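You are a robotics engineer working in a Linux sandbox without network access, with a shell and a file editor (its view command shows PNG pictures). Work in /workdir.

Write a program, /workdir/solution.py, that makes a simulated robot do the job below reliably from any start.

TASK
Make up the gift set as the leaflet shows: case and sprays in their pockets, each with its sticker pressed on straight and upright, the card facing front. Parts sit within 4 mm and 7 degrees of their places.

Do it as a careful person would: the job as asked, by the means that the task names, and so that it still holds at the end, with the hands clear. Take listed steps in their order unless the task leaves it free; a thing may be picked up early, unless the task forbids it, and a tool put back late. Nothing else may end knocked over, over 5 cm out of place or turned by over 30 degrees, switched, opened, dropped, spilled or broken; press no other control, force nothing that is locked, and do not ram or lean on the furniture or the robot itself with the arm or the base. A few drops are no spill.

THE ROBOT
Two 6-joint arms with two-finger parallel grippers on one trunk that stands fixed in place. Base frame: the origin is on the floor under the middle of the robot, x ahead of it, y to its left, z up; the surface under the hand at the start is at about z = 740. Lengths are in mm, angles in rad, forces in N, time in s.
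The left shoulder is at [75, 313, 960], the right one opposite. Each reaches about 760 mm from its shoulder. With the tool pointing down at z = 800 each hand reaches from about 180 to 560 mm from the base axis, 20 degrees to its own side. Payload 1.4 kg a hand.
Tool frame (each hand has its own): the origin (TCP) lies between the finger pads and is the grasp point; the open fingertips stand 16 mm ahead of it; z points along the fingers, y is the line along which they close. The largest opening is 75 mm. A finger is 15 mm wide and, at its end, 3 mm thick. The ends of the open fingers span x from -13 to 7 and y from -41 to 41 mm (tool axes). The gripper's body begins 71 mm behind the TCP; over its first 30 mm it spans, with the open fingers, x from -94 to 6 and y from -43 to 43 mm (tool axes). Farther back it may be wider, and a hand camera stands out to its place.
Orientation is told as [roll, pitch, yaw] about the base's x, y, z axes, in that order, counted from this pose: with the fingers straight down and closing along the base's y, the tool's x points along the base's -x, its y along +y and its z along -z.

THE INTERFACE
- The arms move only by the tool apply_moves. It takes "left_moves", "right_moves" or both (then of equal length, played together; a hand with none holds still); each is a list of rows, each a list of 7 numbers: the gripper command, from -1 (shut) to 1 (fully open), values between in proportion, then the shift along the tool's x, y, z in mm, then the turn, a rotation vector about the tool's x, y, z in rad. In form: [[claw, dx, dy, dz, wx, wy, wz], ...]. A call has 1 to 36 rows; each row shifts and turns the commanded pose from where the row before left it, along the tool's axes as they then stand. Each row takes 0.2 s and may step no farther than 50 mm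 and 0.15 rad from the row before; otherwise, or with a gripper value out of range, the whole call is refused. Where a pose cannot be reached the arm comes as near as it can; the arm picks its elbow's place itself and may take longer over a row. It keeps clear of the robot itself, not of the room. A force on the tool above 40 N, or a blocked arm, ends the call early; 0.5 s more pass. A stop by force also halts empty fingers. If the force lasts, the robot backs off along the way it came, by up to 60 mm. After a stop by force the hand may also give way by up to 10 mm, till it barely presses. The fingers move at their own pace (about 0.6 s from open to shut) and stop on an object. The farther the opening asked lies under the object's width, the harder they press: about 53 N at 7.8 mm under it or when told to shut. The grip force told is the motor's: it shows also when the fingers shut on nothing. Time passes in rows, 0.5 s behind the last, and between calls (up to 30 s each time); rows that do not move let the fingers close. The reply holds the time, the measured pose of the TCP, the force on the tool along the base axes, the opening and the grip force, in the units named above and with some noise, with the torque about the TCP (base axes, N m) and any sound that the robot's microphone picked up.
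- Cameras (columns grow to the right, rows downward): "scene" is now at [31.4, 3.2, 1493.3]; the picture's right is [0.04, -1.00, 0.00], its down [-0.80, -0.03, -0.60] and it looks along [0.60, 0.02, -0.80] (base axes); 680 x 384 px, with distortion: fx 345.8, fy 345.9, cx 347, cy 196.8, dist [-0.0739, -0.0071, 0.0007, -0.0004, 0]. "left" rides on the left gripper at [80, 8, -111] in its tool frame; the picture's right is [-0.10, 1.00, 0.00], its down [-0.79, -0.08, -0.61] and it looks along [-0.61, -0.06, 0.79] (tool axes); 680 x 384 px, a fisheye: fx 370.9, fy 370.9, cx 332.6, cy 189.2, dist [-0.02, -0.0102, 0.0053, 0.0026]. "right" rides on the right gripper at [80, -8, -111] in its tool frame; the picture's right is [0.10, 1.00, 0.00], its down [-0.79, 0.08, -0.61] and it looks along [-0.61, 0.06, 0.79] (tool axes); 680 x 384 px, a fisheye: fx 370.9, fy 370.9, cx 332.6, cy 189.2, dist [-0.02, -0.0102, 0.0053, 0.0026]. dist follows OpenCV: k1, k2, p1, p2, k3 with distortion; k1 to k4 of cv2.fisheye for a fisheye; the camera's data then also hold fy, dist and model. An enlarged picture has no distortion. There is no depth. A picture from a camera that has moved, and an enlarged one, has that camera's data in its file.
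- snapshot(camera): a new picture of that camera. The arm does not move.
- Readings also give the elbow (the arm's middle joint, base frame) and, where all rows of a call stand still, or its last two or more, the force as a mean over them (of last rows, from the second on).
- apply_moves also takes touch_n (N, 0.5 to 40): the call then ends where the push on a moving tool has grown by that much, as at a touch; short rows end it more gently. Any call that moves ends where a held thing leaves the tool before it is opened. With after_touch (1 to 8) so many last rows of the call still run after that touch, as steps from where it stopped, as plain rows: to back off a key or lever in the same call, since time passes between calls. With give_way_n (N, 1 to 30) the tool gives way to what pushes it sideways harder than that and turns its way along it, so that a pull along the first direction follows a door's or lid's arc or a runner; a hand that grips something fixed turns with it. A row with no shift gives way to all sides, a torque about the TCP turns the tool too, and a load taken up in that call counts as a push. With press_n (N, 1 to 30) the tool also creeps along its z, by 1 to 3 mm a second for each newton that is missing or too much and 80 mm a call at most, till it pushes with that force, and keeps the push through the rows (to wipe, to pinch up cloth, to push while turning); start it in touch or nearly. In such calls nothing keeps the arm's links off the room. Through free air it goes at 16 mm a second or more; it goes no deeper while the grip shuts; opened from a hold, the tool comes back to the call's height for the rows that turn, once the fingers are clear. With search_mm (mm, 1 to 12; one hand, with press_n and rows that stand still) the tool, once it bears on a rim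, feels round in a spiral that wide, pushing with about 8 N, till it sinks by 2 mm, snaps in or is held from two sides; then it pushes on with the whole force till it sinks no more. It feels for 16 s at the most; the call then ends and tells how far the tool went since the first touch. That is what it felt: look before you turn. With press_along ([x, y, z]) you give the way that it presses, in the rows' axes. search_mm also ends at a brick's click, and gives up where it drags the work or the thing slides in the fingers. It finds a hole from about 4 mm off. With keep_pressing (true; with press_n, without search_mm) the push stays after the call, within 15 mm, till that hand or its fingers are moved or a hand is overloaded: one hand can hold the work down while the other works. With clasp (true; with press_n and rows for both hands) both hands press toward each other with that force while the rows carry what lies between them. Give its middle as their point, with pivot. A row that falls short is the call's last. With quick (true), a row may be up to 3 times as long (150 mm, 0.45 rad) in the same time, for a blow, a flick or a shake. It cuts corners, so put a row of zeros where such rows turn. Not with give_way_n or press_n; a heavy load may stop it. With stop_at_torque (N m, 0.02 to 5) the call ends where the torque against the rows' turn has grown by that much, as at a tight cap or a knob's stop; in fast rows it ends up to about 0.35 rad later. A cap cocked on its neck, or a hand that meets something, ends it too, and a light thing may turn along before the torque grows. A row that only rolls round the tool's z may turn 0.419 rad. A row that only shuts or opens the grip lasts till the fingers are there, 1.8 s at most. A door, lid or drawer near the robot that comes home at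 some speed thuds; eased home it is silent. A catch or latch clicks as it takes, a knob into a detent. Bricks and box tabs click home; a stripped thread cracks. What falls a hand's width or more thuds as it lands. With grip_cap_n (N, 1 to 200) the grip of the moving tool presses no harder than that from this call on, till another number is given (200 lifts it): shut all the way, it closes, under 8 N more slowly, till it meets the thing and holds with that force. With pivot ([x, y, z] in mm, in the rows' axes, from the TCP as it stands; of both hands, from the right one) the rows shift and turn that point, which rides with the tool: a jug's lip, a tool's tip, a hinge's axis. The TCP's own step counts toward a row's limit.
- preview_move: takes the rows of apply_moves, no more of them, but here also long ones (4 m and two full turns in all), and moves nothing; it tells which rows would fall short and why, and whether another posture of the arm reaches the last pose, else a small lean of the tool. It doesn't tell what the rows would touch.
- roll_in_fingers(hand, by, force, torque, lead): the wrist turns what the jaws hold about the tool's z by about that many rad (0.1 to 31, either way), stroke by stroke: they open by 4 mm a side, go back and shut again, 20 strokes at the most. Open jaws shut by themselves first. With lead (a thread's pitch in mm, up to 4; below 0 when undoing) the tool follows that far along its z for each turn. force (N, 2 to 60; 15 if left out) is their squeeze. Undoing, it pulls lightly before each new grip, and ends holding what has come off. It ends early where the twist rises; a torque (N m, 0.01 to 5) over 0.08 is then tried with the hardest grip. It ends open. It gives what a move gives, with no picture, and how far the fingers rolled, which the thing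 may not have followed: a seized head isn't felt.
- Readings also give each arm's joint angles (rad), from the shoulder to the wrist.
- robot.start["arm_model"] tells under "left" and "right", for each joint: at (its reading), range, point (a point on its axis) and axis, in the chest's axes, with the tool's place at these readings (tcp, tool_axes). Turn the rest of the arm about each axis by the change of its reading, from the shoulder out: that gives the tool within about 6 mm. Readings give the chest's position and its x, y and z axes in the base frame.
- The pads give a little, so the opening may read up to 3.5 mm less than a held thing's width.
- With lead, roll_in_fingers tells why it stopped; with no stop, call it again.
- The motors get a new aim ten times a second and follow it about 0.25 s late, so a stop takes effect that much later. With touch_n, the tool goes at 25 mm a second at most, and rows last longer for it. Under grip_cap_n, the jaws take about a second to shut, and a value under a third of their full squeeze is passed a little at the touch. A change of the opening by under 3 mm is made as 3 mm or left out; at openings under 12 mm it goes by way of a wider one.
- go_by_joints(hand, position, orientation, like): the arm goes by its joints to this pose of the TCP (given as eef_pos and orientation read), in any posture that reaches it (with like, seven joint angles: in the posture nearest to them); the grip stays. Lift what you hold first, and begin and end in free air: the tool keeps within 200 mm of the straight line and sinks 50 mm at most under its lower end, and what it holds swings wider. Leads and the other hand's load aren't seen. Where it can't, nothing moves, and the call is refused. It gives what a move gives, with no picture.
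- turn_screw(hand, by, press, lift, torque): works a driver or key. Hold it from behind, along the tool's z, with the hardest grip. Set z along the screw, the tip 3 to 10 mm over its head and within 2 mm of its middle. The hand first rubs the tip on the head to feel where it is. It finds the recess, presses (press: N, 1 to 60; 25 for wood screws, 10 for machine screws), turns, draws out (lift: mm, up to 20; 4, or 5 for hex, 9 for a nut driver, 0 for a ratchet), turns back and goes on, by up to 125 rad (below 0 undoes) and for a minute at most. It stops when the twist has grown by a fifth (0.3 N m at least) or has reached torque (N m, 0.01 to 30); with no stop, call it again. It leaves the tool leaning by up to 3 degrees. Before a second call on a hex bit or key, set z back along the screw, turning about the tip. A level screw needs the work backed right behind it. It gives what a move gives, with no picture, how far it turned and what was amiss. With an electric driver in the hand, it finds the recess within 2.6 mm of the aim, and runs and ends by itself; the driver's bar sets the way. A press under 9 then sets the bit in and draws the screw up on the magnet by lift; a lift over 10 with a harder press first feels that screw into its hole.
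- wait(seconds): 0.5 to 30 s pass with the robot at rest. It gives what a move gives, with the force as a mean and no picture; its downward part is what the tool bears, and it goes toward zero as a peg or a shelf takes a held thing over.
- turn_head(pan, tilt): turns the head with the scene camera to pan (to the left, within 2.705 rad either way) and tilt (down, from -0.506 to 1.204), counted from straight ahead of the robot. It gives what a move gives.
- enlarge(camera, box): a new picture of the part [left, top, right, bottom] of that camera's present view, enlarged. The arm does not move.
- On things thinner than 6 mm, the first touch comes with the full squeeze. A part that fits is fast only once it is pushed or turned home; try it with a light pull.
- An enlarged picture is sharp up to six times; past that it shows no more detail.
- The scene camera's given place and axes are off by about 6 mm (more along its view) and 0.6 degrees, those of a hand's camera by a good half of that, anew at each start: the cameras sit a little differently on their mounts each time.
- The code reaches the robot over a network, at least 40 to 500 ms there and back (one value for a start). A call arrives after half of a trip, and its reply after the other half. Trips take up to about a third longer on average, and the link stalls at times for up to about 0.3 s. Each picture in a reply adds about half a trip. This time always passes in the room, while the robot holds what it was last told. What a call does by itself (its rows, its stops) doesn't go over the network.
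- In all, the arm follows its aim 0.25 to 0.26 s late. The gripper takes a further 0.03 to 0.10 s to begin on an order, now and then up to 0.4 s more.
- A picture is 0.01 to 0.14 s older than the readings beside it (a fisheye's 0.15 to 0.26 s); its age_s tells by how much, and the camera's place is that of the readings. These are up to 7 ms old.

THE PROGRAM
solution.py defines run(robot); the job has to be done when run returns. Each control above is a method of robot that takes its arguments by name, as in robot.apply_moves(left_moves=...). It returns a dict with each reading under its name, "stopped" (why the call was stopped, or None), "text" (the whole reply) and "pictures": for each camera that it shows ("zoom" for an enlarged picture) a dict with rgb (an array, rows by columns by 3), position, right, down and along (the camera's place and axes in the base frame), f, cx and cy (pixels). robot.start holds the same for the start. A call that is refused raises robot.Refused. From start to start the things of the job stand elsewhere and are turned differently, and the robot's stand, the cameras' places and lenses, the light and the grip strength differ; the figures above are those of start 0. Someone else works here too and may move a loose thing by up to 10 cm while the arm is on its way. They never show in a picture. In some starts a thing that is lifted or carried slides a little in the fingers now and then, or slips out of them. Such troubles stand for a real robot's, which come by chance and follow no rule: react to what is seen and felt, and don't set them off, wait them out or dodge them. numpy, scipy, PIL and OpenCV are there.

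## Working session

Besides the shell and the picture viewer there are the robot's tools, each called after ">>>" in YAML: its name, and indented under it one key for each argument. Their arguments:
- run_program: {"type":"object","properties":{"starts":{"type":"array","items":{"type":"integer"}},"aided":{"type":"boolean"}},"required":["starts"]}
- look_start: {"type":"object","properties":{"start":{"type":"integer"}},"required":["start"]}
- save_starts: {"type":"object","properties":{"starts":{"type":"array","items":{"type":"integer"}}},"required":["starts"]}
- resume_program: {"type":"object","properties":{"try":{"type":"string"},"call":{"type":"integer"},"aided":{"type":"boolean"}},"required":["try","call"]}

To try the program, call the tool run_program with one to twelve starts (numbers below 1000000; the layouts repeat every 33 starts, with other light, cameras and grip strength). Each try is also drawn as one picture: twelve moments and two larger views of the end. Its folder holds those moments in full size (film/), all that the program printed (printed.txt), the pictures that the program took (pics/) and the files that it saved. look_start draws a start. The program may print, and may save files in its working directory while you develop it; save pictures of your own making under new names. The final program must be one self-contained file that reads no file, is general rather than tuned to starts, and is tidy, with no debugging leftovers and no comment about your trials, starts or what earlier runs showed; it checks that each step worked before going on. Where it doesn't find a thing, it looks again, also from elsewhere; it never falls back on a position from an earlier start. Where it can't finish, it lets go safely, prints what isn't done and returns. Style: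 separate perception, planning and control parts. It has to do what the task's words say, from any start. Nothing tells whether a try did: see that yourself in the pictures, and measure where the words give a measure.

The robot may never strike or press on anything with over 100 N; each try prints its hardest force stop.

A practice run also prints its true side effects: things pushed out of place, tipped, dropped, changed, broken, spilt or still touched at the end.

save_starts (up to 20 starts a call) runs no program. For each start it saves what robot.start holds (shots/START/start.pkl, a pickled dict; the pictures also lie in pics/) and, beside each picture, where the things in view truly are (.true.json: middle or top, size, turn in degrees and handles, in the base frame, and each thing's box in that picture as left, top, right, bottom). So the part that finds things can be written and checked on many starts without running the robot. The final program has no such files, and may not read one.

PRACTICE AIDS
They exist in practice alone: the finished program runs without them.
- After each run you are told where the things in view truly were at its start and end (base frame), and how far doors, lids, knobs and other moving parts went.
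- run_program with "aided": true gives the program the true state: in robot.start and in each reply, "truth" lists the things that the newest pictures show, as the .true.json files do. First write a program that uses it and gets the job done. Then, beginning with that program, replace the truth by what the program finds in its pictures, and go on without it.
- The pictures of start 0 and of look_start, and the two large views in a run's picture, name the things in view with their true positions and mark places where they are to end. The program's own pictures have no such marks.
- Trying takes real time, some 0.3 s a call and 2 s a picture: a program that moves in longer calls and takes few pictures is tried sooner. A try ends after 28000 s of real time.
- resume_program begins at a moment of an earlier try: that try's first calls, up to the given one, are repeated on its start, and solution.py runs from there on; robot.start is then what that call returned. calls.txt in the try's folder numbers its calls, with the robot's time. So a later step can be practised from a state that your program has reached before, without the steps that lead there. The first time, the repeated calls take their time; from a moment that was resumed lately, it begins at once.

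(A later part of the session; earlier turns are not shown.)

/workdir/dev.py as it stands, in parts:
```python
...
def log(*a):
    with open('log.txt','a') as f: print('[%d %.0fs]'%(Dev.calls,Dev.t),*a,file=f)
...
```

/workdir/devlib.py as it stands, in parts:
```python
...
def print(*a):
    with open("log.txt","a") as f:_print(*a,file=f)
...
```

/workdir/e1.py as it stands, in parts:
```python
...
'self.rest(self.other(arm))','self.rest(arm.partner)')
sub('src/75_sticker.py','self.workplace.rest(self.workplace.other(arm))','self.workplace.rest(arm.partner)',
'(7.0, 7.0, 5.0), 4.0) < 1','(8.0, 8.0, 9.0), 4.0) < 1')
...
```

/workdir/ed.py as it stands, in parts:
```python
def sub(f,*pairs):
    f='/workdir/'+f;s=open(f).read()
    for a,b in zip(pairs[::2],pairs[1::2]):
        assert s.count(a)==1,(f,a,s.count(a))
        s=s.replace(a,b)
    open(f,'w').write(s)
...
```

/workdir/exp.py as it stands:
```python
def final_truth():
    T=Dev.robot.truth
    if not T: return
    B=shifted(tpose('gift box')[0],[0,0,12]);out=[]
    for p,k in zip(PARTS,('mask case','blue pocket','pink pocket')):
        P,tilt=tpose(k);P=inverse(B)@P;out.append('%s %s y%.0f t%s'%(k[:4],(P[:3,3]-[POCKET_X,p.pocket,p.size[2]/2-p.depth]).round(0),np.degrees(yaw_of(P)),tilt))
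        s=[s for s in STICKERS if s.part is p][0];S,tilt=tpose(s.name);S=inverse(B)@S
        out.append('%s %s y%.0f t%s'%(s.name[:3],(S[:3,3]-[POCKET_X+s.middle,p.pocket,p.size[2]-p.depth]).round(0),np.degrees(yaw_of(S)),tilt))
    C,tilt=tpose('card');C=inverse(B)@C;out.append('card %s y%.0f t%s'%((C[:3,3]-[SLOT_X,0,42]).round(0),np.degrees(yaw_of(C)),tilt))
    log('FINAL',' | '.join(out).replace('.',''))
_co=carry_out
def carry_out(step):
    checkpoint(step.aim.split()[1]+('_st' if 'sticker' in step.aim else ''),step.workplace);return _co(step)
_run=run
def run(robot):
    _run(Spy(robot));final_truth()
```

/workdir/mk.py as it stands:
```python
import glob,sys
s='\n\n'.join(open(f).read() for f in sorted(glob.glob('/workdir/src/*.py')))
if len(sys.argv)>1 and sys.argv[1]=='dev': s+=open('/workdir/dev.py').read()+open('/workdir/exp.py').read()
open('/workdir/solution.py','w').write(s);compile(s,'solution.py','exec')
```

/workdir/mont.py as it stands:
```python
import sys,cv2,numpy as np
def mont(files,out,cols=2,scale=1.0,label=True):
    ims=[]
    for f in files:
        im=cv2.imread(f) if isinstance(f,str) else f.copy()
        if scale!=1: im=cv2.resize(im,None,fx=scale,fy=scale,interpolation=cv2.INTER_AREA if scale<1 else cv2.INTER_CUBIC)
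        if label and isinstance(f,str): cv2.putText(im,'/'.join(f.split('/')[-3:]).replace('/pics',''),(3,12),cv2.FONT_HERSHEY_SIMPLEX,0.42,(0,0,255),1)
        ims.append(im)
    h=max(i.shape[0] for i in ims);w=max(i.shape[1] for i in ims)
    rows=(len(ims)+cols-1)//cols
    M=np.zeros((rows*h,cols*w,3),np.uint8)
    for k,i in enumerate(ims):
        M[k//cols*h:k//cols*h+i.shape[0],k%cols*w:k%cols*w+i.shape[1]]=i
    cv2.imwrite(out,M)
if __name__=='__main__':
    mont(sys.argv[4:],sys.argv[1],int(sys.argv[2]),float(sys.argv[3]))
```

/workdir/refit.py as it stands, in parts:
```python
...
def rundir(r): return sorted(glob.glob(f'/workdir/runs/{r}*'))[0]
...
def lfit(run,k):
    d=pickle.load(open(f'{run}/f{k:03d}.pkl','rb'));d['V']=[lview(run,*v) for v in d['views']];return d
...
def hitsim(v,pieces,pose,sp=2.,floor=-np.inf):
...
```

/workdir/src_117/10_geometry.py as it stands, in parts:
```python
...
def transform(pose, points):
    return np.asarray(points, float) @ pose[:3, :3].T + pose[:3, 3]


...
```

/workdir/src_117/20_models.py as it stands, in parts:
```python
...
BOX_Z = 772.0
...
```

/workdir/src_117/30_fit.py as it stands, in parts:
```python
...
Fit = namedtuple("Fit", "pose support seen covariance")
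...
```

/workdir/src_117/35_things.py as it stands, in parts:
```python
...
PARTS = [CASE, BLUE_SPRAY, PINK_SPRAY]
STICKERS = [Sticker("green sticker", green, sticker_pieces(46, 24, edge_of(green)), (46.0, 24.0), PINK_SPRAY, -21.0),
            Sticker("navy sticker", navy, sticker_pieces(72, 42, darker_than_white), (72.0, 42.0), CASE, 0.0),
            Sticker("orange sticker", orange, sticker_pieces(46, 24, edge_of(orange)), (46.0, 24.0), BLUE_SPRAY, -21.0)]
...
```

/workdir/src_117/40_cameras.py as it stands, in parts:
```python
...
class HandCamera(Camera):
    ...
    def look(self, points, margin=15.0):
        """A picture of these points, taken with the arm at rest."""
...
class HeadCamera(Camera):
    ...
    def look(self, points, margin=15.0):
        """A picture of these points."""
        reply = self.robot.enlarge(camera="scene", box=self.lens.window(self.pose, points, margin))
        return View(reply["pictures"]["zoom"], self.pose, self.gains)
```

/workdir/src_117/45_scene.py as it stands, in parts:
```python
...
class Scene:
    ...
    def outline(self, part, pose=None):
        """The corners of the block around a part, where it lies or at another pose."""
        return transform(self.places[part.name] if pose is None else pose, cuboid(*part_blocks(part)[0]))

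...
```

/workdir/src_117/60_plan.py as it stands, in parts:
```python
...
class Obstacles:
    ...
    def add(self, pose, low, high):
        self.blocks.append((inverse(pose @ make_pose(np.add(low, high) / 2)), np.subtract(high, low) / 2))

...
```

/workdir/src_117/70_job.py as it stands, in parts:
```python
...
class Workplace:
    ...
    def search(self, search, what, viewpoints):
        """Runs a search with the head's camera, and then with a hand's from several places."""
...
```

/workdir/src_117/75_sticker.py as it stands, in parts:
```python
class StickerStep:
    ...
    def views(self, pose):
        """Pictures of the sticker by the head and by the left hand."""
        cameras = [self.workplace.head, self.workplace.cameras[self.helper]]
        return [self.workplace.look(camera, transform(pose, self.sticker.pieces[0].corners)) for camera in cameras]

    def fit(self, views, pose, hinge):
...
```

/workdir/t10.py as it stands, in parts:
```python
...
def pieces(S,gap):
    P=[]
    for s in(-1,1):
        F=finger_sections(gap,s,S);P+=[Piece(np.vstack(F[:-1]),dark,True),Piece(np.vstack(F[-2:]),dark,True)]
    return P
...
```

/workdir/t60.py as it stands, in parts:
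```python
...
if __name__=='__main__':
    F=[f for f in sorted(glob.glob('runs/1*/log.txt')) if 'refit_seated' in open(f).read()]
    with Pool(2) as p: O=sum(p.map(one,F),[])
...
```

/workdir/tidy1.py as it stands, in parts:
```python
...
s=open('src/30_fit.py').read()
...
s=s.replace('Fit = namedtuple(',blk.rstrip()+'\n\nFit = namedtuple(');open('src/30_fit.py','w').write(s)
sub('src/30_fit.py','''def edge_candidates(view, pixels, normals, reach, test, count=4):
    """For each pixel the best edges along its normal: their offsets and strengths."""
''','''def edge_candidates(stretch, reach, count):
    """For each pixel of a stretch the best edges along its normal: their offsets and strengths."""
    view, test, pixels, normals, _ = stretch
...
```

```bash
cd /workdir; awk '/CHECKPOINT green_st/,/CHECKPOINT navy_st/' runs/118_start21782/log.txt | grep -E "TROUBLE|LAID|CHECKPOINT|line_up|release|press|   fit TRUE|refit_seated" | cut -c1-230; awk '$1>=172 && $1<=240' runs/118_start21782/moves.txt | cut -c1-150
```

```text
[144 200s] CHECKPOINT green_st call 144
[171 248s]    fit TRUE [-30.  84.  59.] yaw 0 tilt 21 | believed [-29.9  84.4  58.6] rpy[-0.3 20.   0.2] part TRUE [-13.   82.5   5. ] yaw 0 tilt 0  goal [-33.2  82.6  22. ] rpy[0.  0.  0.1]
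[171 248s] > StickerStep line_up
[174 251s]    fit TRUE [-31.  83.  43.] yaw 0 tilt 21 | believed [-31.3  83.   42.4] rpy[ 0.  20.2  0.1] part TRUE [-13.   82.5   5. ] yaw 0 tilt 0  goal [-33.2  82.6  22. ] rpy[0.  0.  0.1]
[181 256s]    fit TRUE [-31.  84.  37.] yaw 0 tilt 21 | believed [-30.5  84.8  36.9] rpy[ 0.4 19.6  0.4] part TRUE [-13.   82.5   5. ] yaw 0 tilt 0  goal [-33.2  82.6  22. ] rpy[0.  0.  0.1]
[184 259s]    fit TRUE [-32.  81.  27.] yaw 0 tilt 9 | believed [-32.1  81.2  24.9] rpy[ 0.2  7.8 -0. ] part TRUE [-13.   82.5   5. ] yaw 0 tilt 0  goal [-33.2  82.6  22. ] rpy[0.  0.  0.1]
[184 259s]  fit 62 refit_seated v [79] sup 0.60 seen 0.31 d [-1.2 -0.8  0. ] [ 0. -0.  2.]deg -> [495.9 133.1 777. ] rpy[0.  0.2 1.8]
[188 262s]    fit TRUE [-34.  80.  27.] yaw 2 tilt 2 | believed [-34.1  80.8  23.4] rpy[-0.  -0.1  1.9] part TRUE [-14.1  82.5   6. ] yaw 1 tilt 2  goal [-34.3  81.   22. ] rpy[0.  0.  2.1]
[188 262s]  fit 64 refit_seated v [81] sup 0.55 seen 0.30 d [0.9 0.7 0. ] [ 0.  -0.   1.1]deg -> [496.8 133.8 777. ] rpy[0.  0.2 2.9]
[193 266s]    fit TRUE [-32.  80.  27.] yaw 3 tilt 14 | believed [-32.2  80.5  23.7] rpy[0.  6.1 3.4] part TRUE [-12.3  82.5   5. ] yaw 2 tilt 0  goal [-33.4  81.3  22. ] rpy[0.  0.  3.2]
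[193 266s]  fit 66 refit_seated v [83] sup 0.62 seen 0.32 d [-0.8 -0.6  0. ] [ 0.  -0.   0.5]deg -> [495.9 133.2 777. ] rpy[0.  0.2 3.5]
[199 271s]    fit TRUE [-34.  80.  27.] yaw 3 tilt 4 | believed [-33.6  80.6  23.2] rpy[-0.3  1.1  3.5] part TRUE [-13.3  82.5   6. ] yaw 2 tilt 1  goal [-34.2  80.5  22. ] rpy[0.  0.  3.8]
[199 271s]  fit 68 refit_seated v [85] sup 0.51 seen 0.30 d [-0.7  0.3  0. ] [0.  0.  0.2]deg -> [495.2 133.5 777. ] rpy[0.  0.2 3.7]
[199 271s] > StickerStep release
[205 289s] > StickerStep press
[231 352s]    LAID green sticker off [ 0.3 -0.9  0. ] [ 0.  -0.   0.8]deg TRUE off [ 1.1 -1.2  0. ] yaw 2 tilt 0
[231 352s] CHECKPOINT navy_st call 231
172 r line_up to [451.1 134.5 824.6] len 16.9 err [-0.2  0.3  0.8] [ 0.2  0.  -0. ]deg F [-0.8 -1.6  1.4] gap 0.0
175 r line_up to [450.4 134.4 816.7] len 8.7 err [ 0.1 -0.5  0.8] [-0.1  0.2 -0. ]deg F [ 2.4  4.8 -0.2] gap 0.0
176 r settle to [450.4 134.4 816.7] len 1.0 err [-0.  -0.7  0.1] [-0.2  0.2 -0. ]deg F [-1.  -2.7  1.2] gap 0.0
177 r settle to [450.4 134.4 816.7] len 0.7 err [0.8 0.9 1.2] [ 0.3 -0.4  0.1]deg F [-1.  -1.2  2.3] gap 0.0
178 r settle to [450.4 134.4 816.7] len 1.7 err [-0.2 -1.  -0.7] [-0.1  0.1 -0.1]deg F [ 0.4 -2.3  0.2] gap 0.0
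179 r settle to [450.4 134.4 816.7] len 1.2 err [0.8 1.  1.7] [ 0.5 -0.3 -0.1]deg F [-2.8 -7.4  1. ] gap 0.0
182 r line_up to [448.5 133.3 806.1] len 12.8 err [0.6 0.1 0.4] [ 0.5 -0.1 -0.1]deg F [1.3 1.8 0.8] gap 0.0
185 r settle to [447.3 132.3 806.1] len 2.2 err [ 0.5 -0.  -1.5] [-0.1 -0.1 -0.1]deg F [ 3.1  7.9 -3.8] gap 0.0
186 r settle to [447.3 132.3 806.1] len 1.6 err [-0.  -0.2 -1.3] [ 0.2  0.1 -0. ]deg F [ 2.8  5.3 -2.6] gap 0.0
189 r settle to [448.4 131.9 806.1] len 1.7 err [-0.1 -0.9 -2.1] [-0.2 -0.1  0.1]deg F [ 2.2 10.  -4.4] gap 0.0
190 r settle to [448.4 131.9 806.1] len 2.3 err [-0.4 -0.6 -1. ] [ 0.   0.4 -0.3]deg F [-0.7 -2.4 -1.7] gap 0.0
191 r settle to [448.4 131.9 806.1] len 1.2 err [ 0.2 -0.1 -0. ] [-0.  -0.1 -0. ]deg F [-0.3  1.3 -1.5] gap 0.0
194 r settle to [447.  131.7 806.1] len 1.7 err [ 1.5 -0.1 -0.4] [-0.1  0.1 -0.3]deg F [ 2.   2.8 -3. ] gap 0.0
195 r settle to [447.  131.7 806.1] len 1.5 err [ 1.2 -0.7 -1.2] [ 0.2 -0.3 -0.1]deg F [ 2.5  1.1 -2.3] gap 0.0
196 r settle to [447.  131.7 806.1] len 1.8 err [ 0.8 -0.7 -1.2] [-0.1  0.  -0.2]deg F [ 0.5 -2.8 -1.5] gap 0.0
197 r settle to [447.  131.7 806.1] len 1.6 err [ 0.8 -0.5 -0.8] [-0.   0.1 -0.2]deg F [ 4.3  5.9 -3.6] gap 0.0
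200 l pin_down to [491.9 132.8 822. ] len 69.4 err [-0.2 -0.5 -0.3] [ 0.2  0.2 -0.1]deg F [-1.7  0.1  1.4] gap 0.0
203 r release to [418.6 129.7 810.7] len 29.6 err [-1.5 -0.6 -3.1] [ 0.2  0.2 -0.1]deg F [ 1.2 -1.2 -0.9] gap 6.0
204 r release to [ 416.4 -178.3  883.3] len 316.6 err [-2.3 -1.1  0.6] [0.2 0.1 0.2]deg F [ 1.6  1.3 -1.9] gap 6.0
205 l unpin to [493.3 132.5 835. ] len 25.0 err [-0.1  0.9 -1.3] [ 0.2 -0.2  0. ]deg F [-0.3  0.1 -2.1] gap 0.0
212 l press to [495.2 129.5 818. ] len 37.4 err [0.3 0.1 0. ] [-0.1 -0.2  0.2]deg F [-0.3  0.3  1.1] gap 0.0
226 l press to [456.4 125.1 839.7] len 30.0 err [ 0.9  0.5 -0.8] [ 0.3 -0.1  0. ]deg F [ 0.6  0.8 -1.9] gap 0.0
239 r peel to [ 501.2 -214.5  823. ] len 31.8 err [ 0.7 -0.2  0.1] [-0.   0.1  0.2]deg F [-3.1 -1.1  2.6] gap 20.0
```

```bash
cd /workdir; cat > t61.py <<'E'
from refit import *
run=rundir('118_start21782');ims=[]
for k in (62,64,66,68):
    d=lfit(run,k);F=Fit(*d['fit']);v=d['V'][0];im=hitsim(v,PARTS[2].pieces,F.pose,floor=BOX_Z+1);print(im.shape,PARTS[2].name);ims.append(cv2.resize(im,None,fx=640/max(im.shape),fy=640/max(im.shape),interpolation=cv2.INTER_AREA))
mont(ims,'m.png',2,1.0,False)
E
python3 t61.py; sed -n 60,137p src/35_things.py
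```

```text
(385, 680, 3) pink spray
(385, 680, 3) pink spray
(385, 680, 3) pink spray
(385, 680, 3) pink spray

def clear_plastic(inside, outside):
    """It is lighter than the mat, and cooler in colour than the box and the table's wood."""
    lighter = ramp(brightness(inside) - brightness(outside), 0.02, 0.15)
    cooler = coolness(inside) - coolness(outside)
    on_white = 0.8 * ramp(cooler, 0.005, 0.045) * ramp(coolness(inside), 0.0, 0.03)
    on_wood = ramp(cooler, 0.04, 0.08) * ramp(coolness(outside), -0.1, -0.16)
    return np.maximum.reduce([lighter, on_white, on_wood])


def tinted_plastic(colour):
    tint = edge_of(colour, 0.12)
    return lambda inside, outside: np.maximum(tint(inside, outside), 0.7 * clear_plastic(inside, outside))


def darker_than_white(inside, outside):
    return ramp(brightness(outside) - brightness(inside), 0.1, 0.4) * ramp(blueness(inside), -0.05, 0.05)


def darker_inside(inside, outside):
    return ramp(outside.sum(-1) / (inside.sum(-1) + 10), 1.15, 1.5)


def slab(length, width, radius, layers):
    """Corners of a rounded body; each layer is a height and how far it is drawn in."""
    return np.vstack([at_height(rounded_rectangle(length - 2 * inset, width - 2 * inset, radius - inset), z)
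                      for z, inset in layers])


def along_x(points):
    return points[:, [2, 0, 1]]


def rod(diameter, begin, end):
    return along_x(slab(diameter, diameter, diameter / 2, [(begin, 0), (end, 0)]))


def spray_pieces(colour):
    """A spray's clear bottle, its coloured collar and its cap."""
    body = np.vstack([slab(33.8, 33.8, 8.6, [(-50.2, 1.3), (-49.8, 0.4), (-49, 0), (8.1, 0)]),
                      slab(22.8, 22.8, 11.4, [(15.9, 0)])])
    cap = slab(21, 21, 10.5, [(28.8, 0), (49.7, 0), (51, 1.3)])
    return [Piece(along_x(body), clear_plastic, True), Piece(rod(24.1, 15, 28.8), edge_of(colour), True),
            Piece(along_x(cap), tinted_plastic(colour), True)]


def sticker_pieces(length, width, test):
    """The printed field inside a sticker's white border."""
    return [Piece(at_height(rounded_rectangle(length - 2.4, width - 2.4, 3), 0), test)]


BOX_PIECES = [Piece(at_height(rounded_rectangle(154, 232), 0), box_rim),
              Piece(at_height(rounded_rectangle(4, 163) + [62.5, 0], -1), box_slot)]
CASE_PIECES = [Piece(slab(112.2, 56, 8.2, [(-11.7, 2.2), (-9.5, 0), (10.4, 0), (11.7, 1.2)]), edge_of(yellow))]
CARD_PIECES = [Piece(cuboid((-0.5, -CARD_WIDTH / 2, 0), (0.5, CARD_WIDTH / 2, CARD_HEIGHT)), edge_of(yellow))]

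Part = namedtuple("Part", "name colour pieces size balance pocket depth extras")
Part.__doc__ = """A part with its size, the x of its centre of weight, the y and depth of its pocket
and the corners of what sticks out of it. Its frame has the origin in its middle and x along it."""

Sticker = namedtuple("Sticker", "name colour pieces size part middle")
Sticker.__doc__ = """A sticker, the part it goes on and the x of its middle there."""

KEY_RING = [((14, -33, -3), (38, -10, 3))]
RING_MIDDLE, RING_RADIUS = np.array([26.0, -22.5, 0.0]), 9.5
CASE = Part("yellow case", yellow, CASE_PIECES, (112.0, 56.0, 22.0), 0.0, 0.0, 9.0, [])
BLUE_SPRAY = Part("blue spray", blue, spray_pieces(blue), (102.0, 34.0, 34.0), -15.0, -82.0, 12.0, KEY_RING)
PINK_SPRAY = Part("pink spray", pink, spray_pieces(pink), (102.0, 34.0, 34.0), -15.0, 82.0, 12.0, KEY_RING)
PARTS = [CASE, BLUE_SPRAY, PINK_SPRAY]
STICKERS = [Sticker("green sticker", green, sticker_pieces(46, 24, edge_of(green)), (46.0, 24.0), PINK_SPRAY, -21.0),
            Sticker("navy sticker", navy, sticker_pieces(72, 42, darker_than_white), (72.0, 42.0), CASE, 0.0),
            Sticker("orange sticker", orange, sticker_pieces(46, 24, edge_of(orange)), (46.0, 24.0), BLUE_SPRAY, -21.0)]


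def part_blocks(part):
    """The room that a part takes, as pairs of opposite corners."""
    half = np.array(part.size) / 2
    return [(-half, half), *part.extras]
```

View /workdir/m.png

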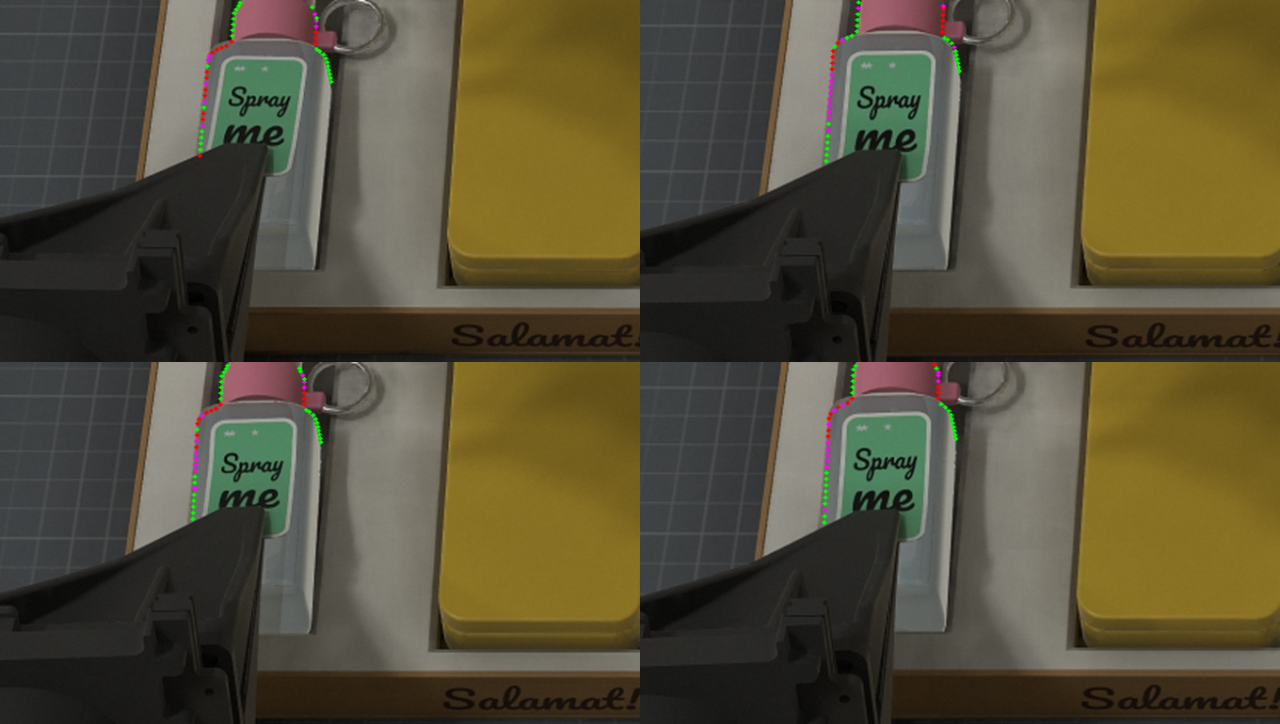

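```bash
cd /workdir; python3 - <<'E'
from ed import sub
sub('src/75_sticker.py',
'''        """Pictures of the sticker by the head and by the left hand."""
        cameras = [self.workplace.head, self.workplace.cameras[self.helper]]
        return [self.workplace.look(camera, transform(pose, self.sticker.pieces[0].corners)) for camera in cameras]
''','''        """Pictures of the sticker: by the head, with all of its part, and by the left hand."""
        corners = transform(pose, self.sticker.pieces[0].corners)
        with_part = np.vstack([corners, self.scene.outline(self.sticker.part)])
        return [self.workplace.look(self.workplace.head, with_part, 8),
                self.workplace.look(self.workplace.cameras[self.helper], corners)]
''')
E
sh build.sh
```

```text
(no output)
```

>>> run_program:
  starts: [21782,21472,21144,21811,21455,21450]
  aided: true

```text
start 21782: the program ran to its end; ended at 804 s after 460 calls; force stops 0; side effects: none; picture: runs/119_start21782/film.png
truly, at the start (base frame, mm): yellow mask case middle [490.0, 242.0, 759.0], turned -88.0 degrees; pink pocket spray middle [517.0, 426.0, 765.0], turned -17.0 degrees; blue pocket spray middle [496.0, 319.0, 765.0], turned -86.0 degrees; navy sticker middle [556.0, -210.0, 814.0], turned -90.0 degrees; green sticker middle [543.0, -270.0, 814.0], turned -90.0 degrees; orange sticker middle [543.0, -150.0, 814.0], turned -90.0 degrees; yellow greeting card middle [628.0, 340.0, 811.0], turned -90.0 degrees; pen pot middle [-15.0, 680.0, 799.0], turned 180.0 degrees; sticker peel block middle [572.0, -210.0, 781.0], turned -90.0 degrees
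truly, at the end (base frame, mm): yellow mask case middle [490.0, 54.0, 774.0], turned -90.0 degrees; pink pocket spray middle [488.0, 129.0, 777.0], turned -90.0 degrees; blue pocket spray middle [489.0, -36.0, 777.0], turned -90.0 degrees; navy sticker middle [489.0, 53.0, 785.0], turned -90.0 degrees; green sticker middle [466.0, 136.0, 794.0], turned -89.0 degrees; orange sticker middle [468.0, -29.0, 794.0], turned -90.0 degrees; yellow greeting card middle [563.0, 54.0, 814.0], turned -90.0 degrees; pen pot middle [-15.0, 680.0, 799.0], turned 180.0 degrees; sticker peel block middle [571.0, -210.0, 781.0], turned -90.0 degrees
The gift set is made up.

start 21472: the program ran to its end; ended at 884 s after 476 calls; force stops 0; side effects: none; picture: runs/119_start21472/film.png
truly, at the start (base frame, mm): yellow mask case middle [490.0, 242.0, 759.0], turned -88.0 degrees; pink pocket spray middle [500.0, 397.0, 765.0], turned -95.0 degrees; blue pocket spray middle [496.0, 319.0, 765.0], turned -86.0 degrees; navy sticker middle [556.0, -210.0, 814.0], turned -90.0 degrees; green sticker middle [543.0, -270.0, 814.0], turned -90.0 degrees; orange sticker middle [543.0, -150.0, 814.0], turned -90.0 degrees; yellow greeting card middle [628.0, 340.0, 811.0], turned -90.0 degrees; pen pot middle [-15.0, 680.0, 799.0], turned 180.0 degrees; sticker peel block middle [572.0, -210.0, 781.0], turned -90.0 degrees
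truly, at the end (base frame, mm): yellow mask case middle [489.0, 56.0, 774.0], turned -90.0 degrees; pink pocket spray middle [488.0, 130.0, 777.0], turned -90.0 degrees; blue pocket spray middle [488.0, -35.0, 777.0], turned -90.0 degrees; navy sticker middle [488.0, 55.0, 785.0], turned -90.0 degrees; green sticker middle [467.0, 137.0, 794.0], turned -90.0 degrees; orange sticker middle [467.0, -27.0, 794.0], turned -89.0 degrees; yellow greeting card middle [564.0, 55.0, 814.0], turned -90.0 degrees; pen pot middle [-15.0, 680.0, 799.0], turned 180.0 degrees; sticker peel block middle [571.0, -210.0, 781.0], turned -90.0 degrees
The gift set is made up.

start 21144: the program ran to its end; ended at 832 s after 526 calls; force stops 0; side effects: none; picture: runs/119_start21144/film.png
truly, at the start (base frame, mm): yellow mask case middle [492.0, 175.0, 759.0], turned 95.0 degrees; pink pocket spray middle [499.0, 347.0, 765.0], turned -95.0 degrees; blue pocket spray middle [496.0, 269.0, 765.0], turned -86.0 degrees; navy sticker middle [556.0, -260.0, 814.0], turned -90.0 degrees; green sticker middle [543.0, -320.0, 814.0], turned -90.0 degrees; orange sticker middle [543.0, -200.0, 814.0], turned -90.0 degrees; yellow greeting card middle [627.0, 290.0, 811.0], turned -90.0 degrees; pen pot middle [-15.0, 630.0, 799.0], turned 180.0 degrees; sticker peel block middle [572.0, -260.0, 781.0], turned -90.0 degrees
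truly, at the end (base frame, mm): yellow mask case middle [488.0, 4.0, 774.0], turned -90.0 degrees; pink pocket spray middle [489.0, 79.0, 777.0], turned -90.0 degrees; blue pocket spray middle [488.0, -86.0, 777.0], turned -90.0 degrees; navy sticker middle [486.0, 5.0, 785.0], turned -90.0 degrees; green sticker middle [467.0, 87.0, 794.0], turned -89.0 degrees; orange sticker middle [467.0, -78.0, 794.0], turned -90.0 degrees; yellow greeting card middle [562.0, 4.0, 814.0], turned -90.0 degrees; pen pot middle [-15.0, 630.0, 799.0], turned 180.0 degrees; sticker peel block middle [571.0, -260.0, 781.0], turned -90.0 degrees
The gift set is made up.

start 21811: the program ran to its end; ended at 902 s after 476 calls; force stops 0; side effects: none; picture: runs/119_start21811/film.png
truly, at the start (base frame, mm): yellow mask case middle [490.0, 142.0, 759.0], turned -88.0 degrees; pink pocket spray middle [499.0, 297.0, 765.0], turned -95.0 degrees; blue pocket spray middle [496.0, 219.0, 765.0], turned -86.0 degrees; navy sticker middle [556.0, -310.0, 814.0], turned -90.0 degrees; green sticker middle [543.0, -370.0, 814.0], turned -90.0 degrees; orange sticker middle [543.0, -250.0, 814.0], turned -90.0 degrees; yellow greeting card middle [628.0, 240.0, 811.0], turned -90.0 degrees; pen pot middle [-15.0, 580.0, 799.0], turned 180.0 degrees; sticker peel block middle [572.0, -310.0, 781.0], turned -90.0 degrees
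truly, at the end (base frame, mm): yellow mask case middle [489.0, -45.0, 774.0], turned -90.0 degrees; pink pocket spray middle [488.0, 30.0, 777.0], turned -90.0 degrees; blue pocket spray middle [490.0, -135.0, 777.0], turned -90.0 degrees; navy sticker middle [489.0, -44.0, 785.0], turned -90.0 degrees; green sticker middle [466.0, 38.0, 794.0], turned -90.0 degrees; orange sticker middle [468.0, -128.0, 794.0], turned -90.0 degrees; yellow greeting card middle [562.0, -46.0, 814.0], turned -90.0 degrees; pen pot middle [-15.0, 580.0, 799.0], turned 180.0 degrees; sticker peel block middle [570.0, -310.0, 781.0], turned -90.0 degrees; marker pen middle [-70.0, 710.0, 759.0], turned -172.0 degrees
The gift set is made up.

start 21455: the program ran to its end; ended at 823 s after 489 calls; force stops 0; side effects: none; picture: runs/119_start21455/film.png
truly, at the start (base frame, mm): yellow mask case middle [490.0, 142.0, 759.0], turned -88.0 degrees; pink pocket spray middle [503.0, 337.0, 765.0], turned 28.0 degrees; blue pocket spray middle [496.0, 219.0, 765.0], turned -86.0 degrees; navy sticker middle [556.0, -310.0, 814.0], turned -90.0 degrees; green sticker middle [543.0, -370.0, 814.0], turned -90.0 degrees; orange sticker middle [543.0, -250.0, 814.0], turned -90.0 degrees; yellow greeting card middle [628.0, 240.0, 811.0], turned -90.0 degrees; pen pot middle [-15.0, 580.0, 799.0], turned 180.0 degrees; sticker peel block middle [572.0, -310.0, 781.0], turned -90.0 degrees
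truly, at the end (base frame, mm): yellow mask case middle [486.0, -47.0, 774.0], turned -90.0 degrees; pink pocket spray middle [488.0, 29.0, 777.0], turned -90.0 degrees; blue pocket spray middle [486.0, -136.0, 777.0], turned -90.0 degrees; navy sticker middle [486.0, -46.0, 785.0], turned -90.0 degrees; green sticker middle [467.0, 36.0, 794.0], turned -90.0 degrees; orange sticker middle [465.0, -129.0, 794.0], turned -90.0 degrees; yellow greeting card middle [563.0, -46.0, 814.0], turned -90.0 degrees; pen pot middle [-15.0, 580.0, 799.0], turned 180.0 degrees; sticker peel block middle [570.0, -310.0, 781.0], turned -90.0 degrees
The gift set is made up.

start 21450: the program ran to its end; ended at 850 s after 547 calls; force stops 0; side effects: none; picture: runs/119_start21450/film.png
truly, at the start (base frame, mm): yellow mask case middle [494.0, 172.0, 759.0], turned 89.0 degrees; pink pocket spray middle [499.0, 347.0, 765.0], turned -95.0 degrees; blue pocket spray middle [476.0, 260.0, 765.0], turned 73.0 degrees; navy sticker middle [556.0, -260.0, 814.0], turned -90.0 degrees; green sticker middle [543.0, -320.0, 814.0], turned -90.0 degrees; orange sticker middle [543.0, -200.0, 814.0], turned -90.0 degrees; yellow greeting card middle [628.0, 290.0, 811.0], turned -90.0 degrees; pen pot middle [-15.0, 630.0, 799.0], turned 180.0 degrees; sticker peel block middle [572.0, -260.0, 781.0], turned -90.0 degrees
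truly, at the end (base frame, mm): yellow mask case middle [489.0, 5.0, 774.0], turned -90.0 degrees; pink pocket spray middle [488.0, 80.0, 777.0], turned -90.0 degrees; blue pocket spray middle [489.0, -85.0, 777.0], turned -90.0 degrees; navy sticker middle [488.0, 6.0, 785.0], turned -91.0 degrees; green sticker middle [468.0, 86.0, 794.0], turned -90.0 degrees; orange sticker middle [467.0, -78.0, 794.0], turned -90.0 degrees; yellow greeting card middle [565.0, 4.0, 814.0], turned -90.0 degrees; pen pot middle [-15.0, 630.0, 799.0], turned 180.0 degrees; sticker peel block middle [570.0, -259.0, 781.0], turned -90.0 degrees
The gift set is made up.
```

```bash
cd /workdir; sed -i "s#glob.glob('runs/1\*/log.txt')#glob.glob('runs/%s*/log.txt'%sys.argv[1])#" t60.py; OMP_NUM_THREADS=1 python3 t60.py 119 | grep -E "^[a-z0-9]|chain |none"; grep -h refit_seated runs/119*/log.txt | awk '{print $9"/"$11}' | tr '\n' ' '; echo; for d in runs/119*; do echo $d $(grep LAID $d/log.txt | tail -3 | sed -E 's/.*LAID (\w+) sticker off \[([^]]*)\] \[([^]]*)\]deg.*/\1 \2/') $(grep -c TROUBLE $d/log.txt); done
cat > t61.py <<'E'
from refit import *
ims=[]
for r in ('119_start21782','119_start21144'):
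    run=rundir(r);st=None;done=set()
    for l in open(run+'/log.txt'):
        m=re.search(r'CHECKPOINT (\w+)_st',l)
        if m: st=[s for s in STICKERS if m[1] in s.name][0]
        m=re.search(r' fit (\d+) refit_seated ',l)
        if m and st.name not in done:
            done.add(st.name);d=lfit(run,int(m[1]));F=Fit(*d['fit']);v=d['V'][0];im=hitsim(v,st.part.pieces,F.pose,floor=BOX_Z+1);ims.append(im[:,100:580])
mont(ims,'m.png',3,1.0,False)
E
python3 t61.py
```

```text
6 37
all 37
  chain    rms [0.91, 0.41, 0.41] 95/99/max [1.88, 3.67, 4.29] yaw max 1.0
  none     rms [0.94, 0.87, 0.16] 95/99/max [2.24, 2.24, 2.24] yaw max 1.0
late 5
  chain    rms [1.17, 0.28, 0.21] 95/99/max [2.17, 2.49, 2.57] yaw max 0.3
  none     rms [1.61, 0.77, 0.0] 95/99/max [2.24, 2.24, 2.24] yaw max 0.0
case 14
  chain    rms [1.36, 0.31, 0.41] 95/99/max [3.17, 4.06, 4.29] yaw max 1.0
  none     rms [0.8, 1.07, 0.27] 95/99/max [2.24, 2.24, 2.24] yaw max 1.0
spray 23
  chain    rms [0.44, 0.46, 0.41] 95/99/max [0.86, 1.52, 1.71] yaw max 0.9
  none     rms [1.02, 0.72, 0.0] 95/99/max [2.24, 2.24, 2.24] yaw max 0.0
0.92/0.46 0.67/0.70 0.68/0.70 0.67/0.70 0.94/0.44 0.94/0.45 0.92/0.45 0.86/0.44 0.95/0.69 0.94/0.45 0.88/0.44 0.88/0.44 0.86/0.42 0.92/0.42 0.87/0.44 0.95/0.51 0.77/0.55 0.83/0.53 0.75/0.55 0.81/0.48 0.99/0.44 0.95/0.59 0.93/0.60 0.90/0.61 0.71/0.49 0.99/0.43 0.97/0.43 0.95/0.56 0.91/0.44 0.94/0.38 0.94/0.39 0.94/0.37 0.93/0.38 0.96/0.38 0.99/0.38 0.78/0.42 0.81/0.41 
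runs/119_start21144 green -0.9 0.6 0. navy -1.7 0.8 0. orange -0.5 0.8 0. 0
runs/119_start21450 green -0.2 -0.7 0. navy -0.5 0.8 0. orange -1. -0.1 0. 0
runs/119_start21455 green -0.4 -1. 0. navy -0. 0.7 0. orange -0.3 -0.3 0. 2
runs/119_start21472 green -0.3 -0.7 0. navy -0.6 -1. 0. orange -0.6 1.2 0. 1
runs/119_start21782 green -1.2 -1. 0. navy -0.5 -0.5 0. orange -0.5 0.1 0. 0
runs/119_start21811 green -1.6 0.4 0. navy -0.5 0.8 0. orange -1.2 0.4 0. 1
```

View /workdir/m.png

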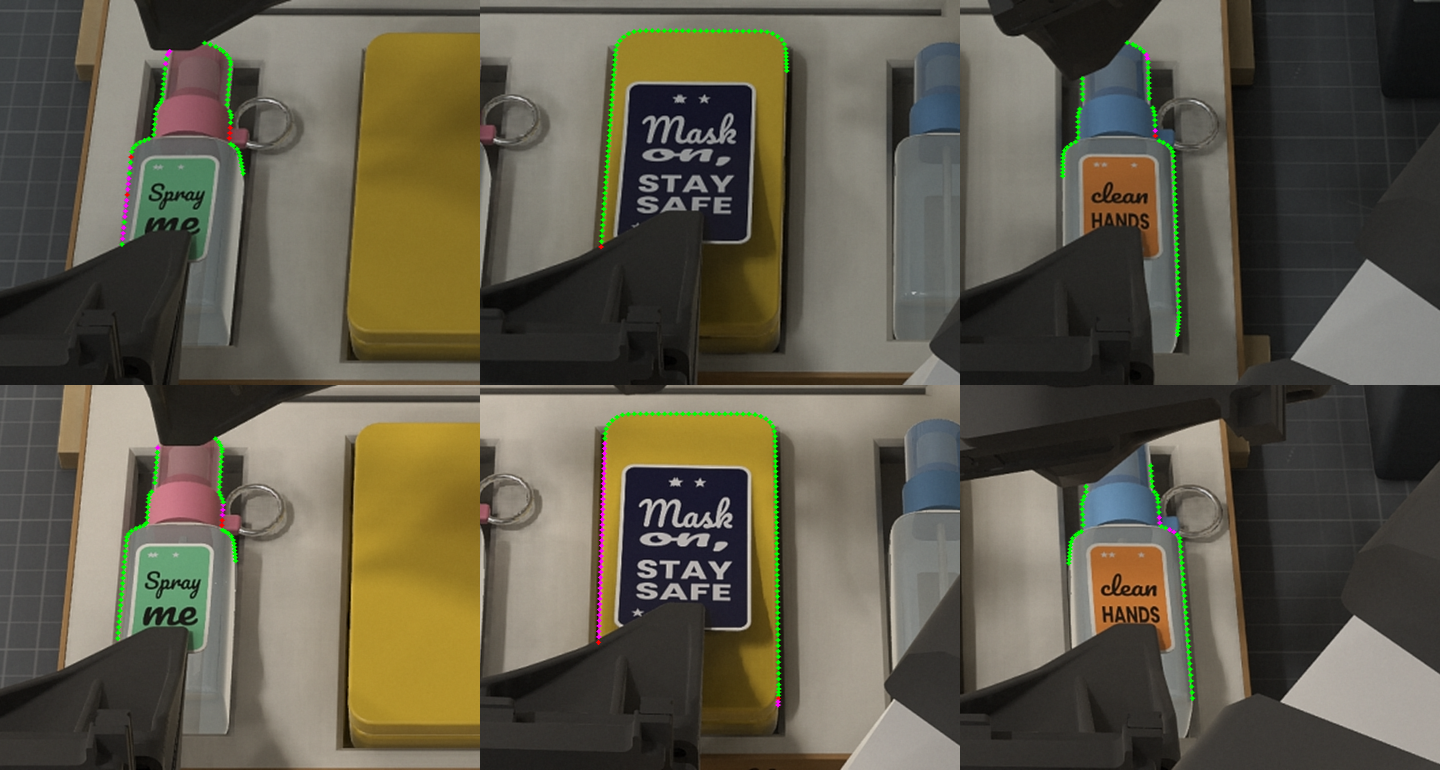

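```bash
cd /workdir; grep -H TROUBLE runs/119*/log.txt | cut -c1-150; for d in runs/119*; do echo $d; awk '/CHECKPOINT navy_st/,/CHECKPOINT orange_st/' $d/log.txt | grep -E "   fit TRUE" | tail -n +3 | sed -E 's/ +/ /g' | cut -c1-190; done
```

```text
runs/119_start21455/log.txt:[199 256s] TROUBLE the green sticker does not come to its place
runs/119_start21455/log.txt:[361 613s] TROUBLE a pose is out of reach
runs/119_start21472/log.txt:[441 839s] TROUBLE the card does not go into its slot
runs/119_start21811/log.txt:[265 442s] TROUBLE the navy sticker does not come to its place
runs/119_start21144
[302 423s] fit TRUE [-9. -2. 29.] yaw -1 tilt 20 | believed [-10. -1.8 29.8] rpy[-0.3 19.3 -1. ] part TRUE [-12. -1. 2.] yaw 0 tilt 0 goal [-13.4 -0.4 13.5] rpy[ 0. 0. -0.7]
[307 427s] fit TRUE [-13. 1. 20.] yaw -1 tilt 11 | believed [-12.7 0.1 18. ] rpy[-0.1 10.5 -0.7] part TRUE [-12. -1. 2.] yaw 0 tilt 0 goal [-13.4 -0.4 13.5] rpy[ 0. 0. -0.7]
[312 430s] fit TRUE [-13. 0. 20.] yaw 0 tilt 12 | believed [-13.4 -0.6 18.4] rpy[ 0. 8.4 -0.1] part TRUE [-12. -1. 2.] yaw 0 tilt 0 goal [-13.4 -1.3 13.5] rpy[ 0. 0. -0.1]
[318 434s] fit TRUE [-12. 0. 21.] yaw 0 tilt 13 | believed [-11.4 -1.1 18.2] rpy[-0.3 10.9 0.3] part TRUE [-11. -1. 2.] yaw 0 tilt 0 goal [-12.8 -1.9 13.5] rpy[0. 0. 0.1]
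runs/119_start21450
[340 464s] fit TRUE [-11. 0. 27.] yaw 0 tilt 21 | believed [-11.3 0.4 28.1] rpy[ 0. 20.1 0.2] part TRUE [-13. 1. 2.] yaw 0 tilt 0 goal [-13.2 0.7 13.2] rpy[ 0. 0. -0.]
[343 466s] fit TRUE [-12. 1. 21.] yaw -1 tilt 12 | believed [-11.8 1.2 19.3] rpy[-0.1 9.7 -0.1] part TRUE [-13. 1. 2.] yaw 0 tilt 0 goal [-13.2 0.7 13.2] rpy[ 0. 0. -0.]
runs/119_start21455
[275 391s] fit TRUE [-11. 1. 26.] yaw 0 tilt 21 | believed [-10.8 1.6 27.8] rpy[ 0.1 21.3 0.2] part TRUE [-13. 0. 2.] yaw 0 tilt 0 goal [-12.3 0.8 13. ] rpy[ 0. 0. -0.1]
[278 394s] fit TRUE [-12. 1. 20.] yaw 0 tilt 11 | believed [-10.9 1.1 19.6] rpy[-0.2 10.6 -0. ] part TRUE [-13. 0. 2.] yaw 0 tilt 0 goal [-12.3 0.8 13. ] rpy[ 0. 0. -0.1]
runs/119_start21472
[240 407s] fit TRUE [-10. 1. 29.] yaw 0 tilt 20 | believed [-9. 0.7 29.8] rpy[-0.3 19.8 -0.2] part TRUE [-13. 1. 2.] yaw 0 tilt 0 goal [-12.5 0.2 13. ] rpy[ 0. 0. -0.]
[244 411s] fit TRUE [-13. 0. 20.] yaw 0 tilt 10 | believed [-12.2 -0.7 18. ] rpy[-0.1 9.5 -0.2] part TRUE [-13. 1. 2.] yaw 0 tilt 0 goal [-12.5 0.2 13. ] rpy[ 0. 0. -0.]
runs/119_start21782
[257 391s] fit TRUE [-10. -1. 27.] yaw 0 tilt 21 | believed [-9.4 -0.6 27.5] rpy[-0. 20. 0.] part TRUE [-12. 0. 2.] yaw 0 tilt 0 goal [-11.8 -0. 13. ] rpy[0. 0. 0.1]
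[264 398s] fit TRUE [-13. 1. 21.] yaw 0 tilt 14 | believed [-12.8 1.3 17.8] rpy[0.5 8.1 0.8] part TRUE [-12. -1. 2.] yaw 0 tilt 1 goal [-11.8 -0. 13. ] rpy[0. 0. 0.1]
[270 403s] fit TRUE [-12. -1. 21.] yaw 0 tilt 11 | believed [-11.3 -0.1 18.3] rpy[-0.4 9.7 0.2] part TRUE [-12. -1. 2.] yaw -1 tilt 0 goal [-11.9 -1. 13. ] rpy[ 0. 0. -0.1]
runs/119_start21811
[245 422s] fit TRUE [-10. 0. 27.] yaw 0 tilt 21 | believed [-10.5 0.1 27.2] rpy[ 0.1 20.1 0. ] part TRUE [-12. 0. 2.] yaw 0 tilt 0 goal [-12.4 0.6 13. ] rpy[ 0. 0. -0.]
[251 428s] fit TRUE [-11. 0. 21.] yaw 0 tilt 14 | believed [-8.9 -0.1 17.2] rpy[-0.6 11.5 0. ] part TRUE [-11. 1. 2.] yaw 0 tilt 0 goal [-12.4 0.6 13. ] rpy[ 0. 0. -0.]
[257 434s] fit TRUE [-13. 0. 20.] yaw -1 tilt 12 | believed [-10.8 0.1 16.5] rpy[-0.9 10.7 -0.3] part TRUE [-13. 1. 2.] yaw 0 tilt 1 goal [-11.1 1.1 13. ] rpy[0. 0. 0.1]
[261 438s] fit TRUE [-14. 0. 24.] yaw -1 tilt 6 | believed [-13.2 0.4 19.5] rpy[-0.8 4.5 -0.4] part TRUE [-13. 1. 5.] yaw 0 tilt 3 goal [-12.9 1.2 13. ] rpy[0. 0. 0.1]
[265 442s] fit TRUE [-10. 2. 20.] yaw 0 tilt 11 | believed [-7.3 2.1 16.2] rpy[-0.6 10.2 0.2] part TRUE [-11. 1. 2.] yaw 0 tilt 0 goal [-9.1 1.2 13. ] rpy[ 0. 0. -0.2]
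[269 447s] fit TRUE [-12. 0. 34.] yaw 0 tilt 43 | believed [-10. 0. 33.2] rpy[-0.3 21.6 0.2] part TRUE [-14. -1. 8.] yaw 0 tilt 6 goal [-10.9 1.3 13. ] rpy[0. 0. 0.1]
[274 452s] fit TRUE [-10. 1. 30.] yaw 0 tilt 44 | believed [-8.2 1.2 28.1] rpy[-0.2 22.4 -0. ] part TRUE [-14. 0. 5.] yaw -1 tilt 3 goal [-10.9 1.3 13. ] rpy[0. 0. 0.1]
[281 460s] fit TRUE [-11. 1. 20.] yaw 0 tilt 16 | believed [-9.6 1.3 18.1] rpy[-0.7 10.8 0.3] part TRUE [-13. 0. 2.] yaw 0 tilt 0 goal [-10.9 1.3 13. ] rpy[0. 0. 0.1]
[286 464s] fit TRUE [-12. 0. 22.] yaw 0 tilt 8 | believed [-10.2 0.1 17.4] rpy[-1.2 7.2 -0.1] part TRUE [-13. -1. 4.] yaw 0 tilt 2 goal [-12.2 0.4 13. ] rpy[ 0. 0. -0.]
```

```bash
cd /workdir; grep -B4 -A8 "out of reach" runs/119_start21455/log.txt | cut -c1-170; awk '$1>=352 && $1<=364' runs/119_start21455/moves.txt | cut -c1-140; grep -l "a pose is out of reach" runs/1*/log.txt
```

```text
[356 609s]    fit TRUE [-30. -81.  41.] yaw 0 tilt 20 | believed [-29.6 -81.3  41.6] rpy[-0.2 20.  -0.3] part TRUE [-12.  -82.5   5. ] yaw 0 tilt 0  goal [-32.1 -82.3  21
[361 613s] > StickerStep fit
[361 613s]  fit 112 fit v [131, 132] sup 0.93 seen 0.78 d [-0.5 -0.1 -1.3] [-0.2  7.9 -0.1]deg -> [ 457.8 -135.5  805.7] rpy[-0.  27.6 -0.7]
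[361 613s]    fit TRUE [-31. -83.  35.] yaw 0 tilt 19 | believed [-31.3 -82.5  33.7] rpy[-0.  27.6 -0.5] part TRUE [-12.  -82.5   5. ] yaw 0 tilt 0  goal [-32.1 -82.3  21
[361 613s] TROUBLE a pose is out of reach
[362 616s] > StickerStep line_up
[363 618s] RESYNC right [ 0.84  0.86  2.5  -1.53  2.4  -1.32]
[366 619s] > StickerStep fit
[366 619s]  fit 113 fit v [133, 134] sup 0.97 seen 0.76 d [ 0.7 -0.4  1.2] [ 0.  -7.9  0.6]deg -> [ 456.8 -137.5  805. ] rpy[-2.5 14.4 -0.8]
[366 619s]    fit TRUE [-33. -85.  33.] yaw 0 tilt 15 | believed [-32.3 -84.5  33. ] rpy[-2.5 14.4 -0.5] part TRUE [-12.  -82.5   5. ] yaw 0 tilt 0  goal [-32.1 -82.3  21
[370 622s] > StickerStep fit
[370 622s]  fit 114 fit v [135, 136] sup 0.97 seen 0.75 d [ 0.  -0.8 -0.7] [-0.1  0.2 -0.2]deg -> [ 457.7 -135.9  804.3] rpy[-0.3 20.5 -0.7]
[370 622s]    fit TRUE [-32. -83.  32.] yaw 0 tilt 20 | believed [-31.4 -82.9  32.3] rpy[-0.3 20.5 -0.4] part TRUE [-12.  -82.5   5. ] yaw 0 tilt 0  goal [-32.1 -82.3  21
354 r line_up to [ 433.2 -136.2  823.7] len 14.4 err [ 0.7  0.6 -1.2] [-0.2  0.2 -0. ]deg F [-2.1 -1.6  4.9] gap 0.0
357 r line_up to [ 432.8 -136.5  814.7] len 7.9 err [-0.8 -0.8 -2.2] [-0.4  0.2 -0. ]deg F [-1.7 -1.5  2.5] gap 0.0
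358 r settle to [ 432.8 -136.5  814.7] len 2.5 err [ 0.1  0.7 -0.4] [-0.   0.1  0.1]deg F [-0.9 -0.6 -4.9] gap 0.0
359 r settle to [ 432.8 -136.5  814.7] len 0.8 err [-0.1 -0.1  1.1] [ 0.3 -0.3 -0.1]deg F [0.9 1.5 2.2] gap 0.0
362 r lift to [ 432.7 -136.6  830.8] len 15.0 err [-0.5 -0.5  0.6] [ 0.1 -0.1  0. ]deg F [ 1.6  1.2 -4.6] gap 0.0
364 r line_up to [ 432.2 -136.5  820.5] len 10.9 err [-2.  -1.5 -9. ] [-2.4  2.3  0.1]deg F [ 0.3 -0.7  0.3] gap 0.0
runs/105_start20476/log.txt
runs/112_start21179/log.txt
runs/119_start21455/log.txt
```

```bash
cd /workdir; python3 mk.py; python3 lint.py solution.py | tail -5; cp -r src src_120; cp solution.py final_120.py; grep -c "Dev\." solution.py
```

```text
long lines []
trailing ws []
3+ blanks []
no 2 blanks []
2474 lines
0
```

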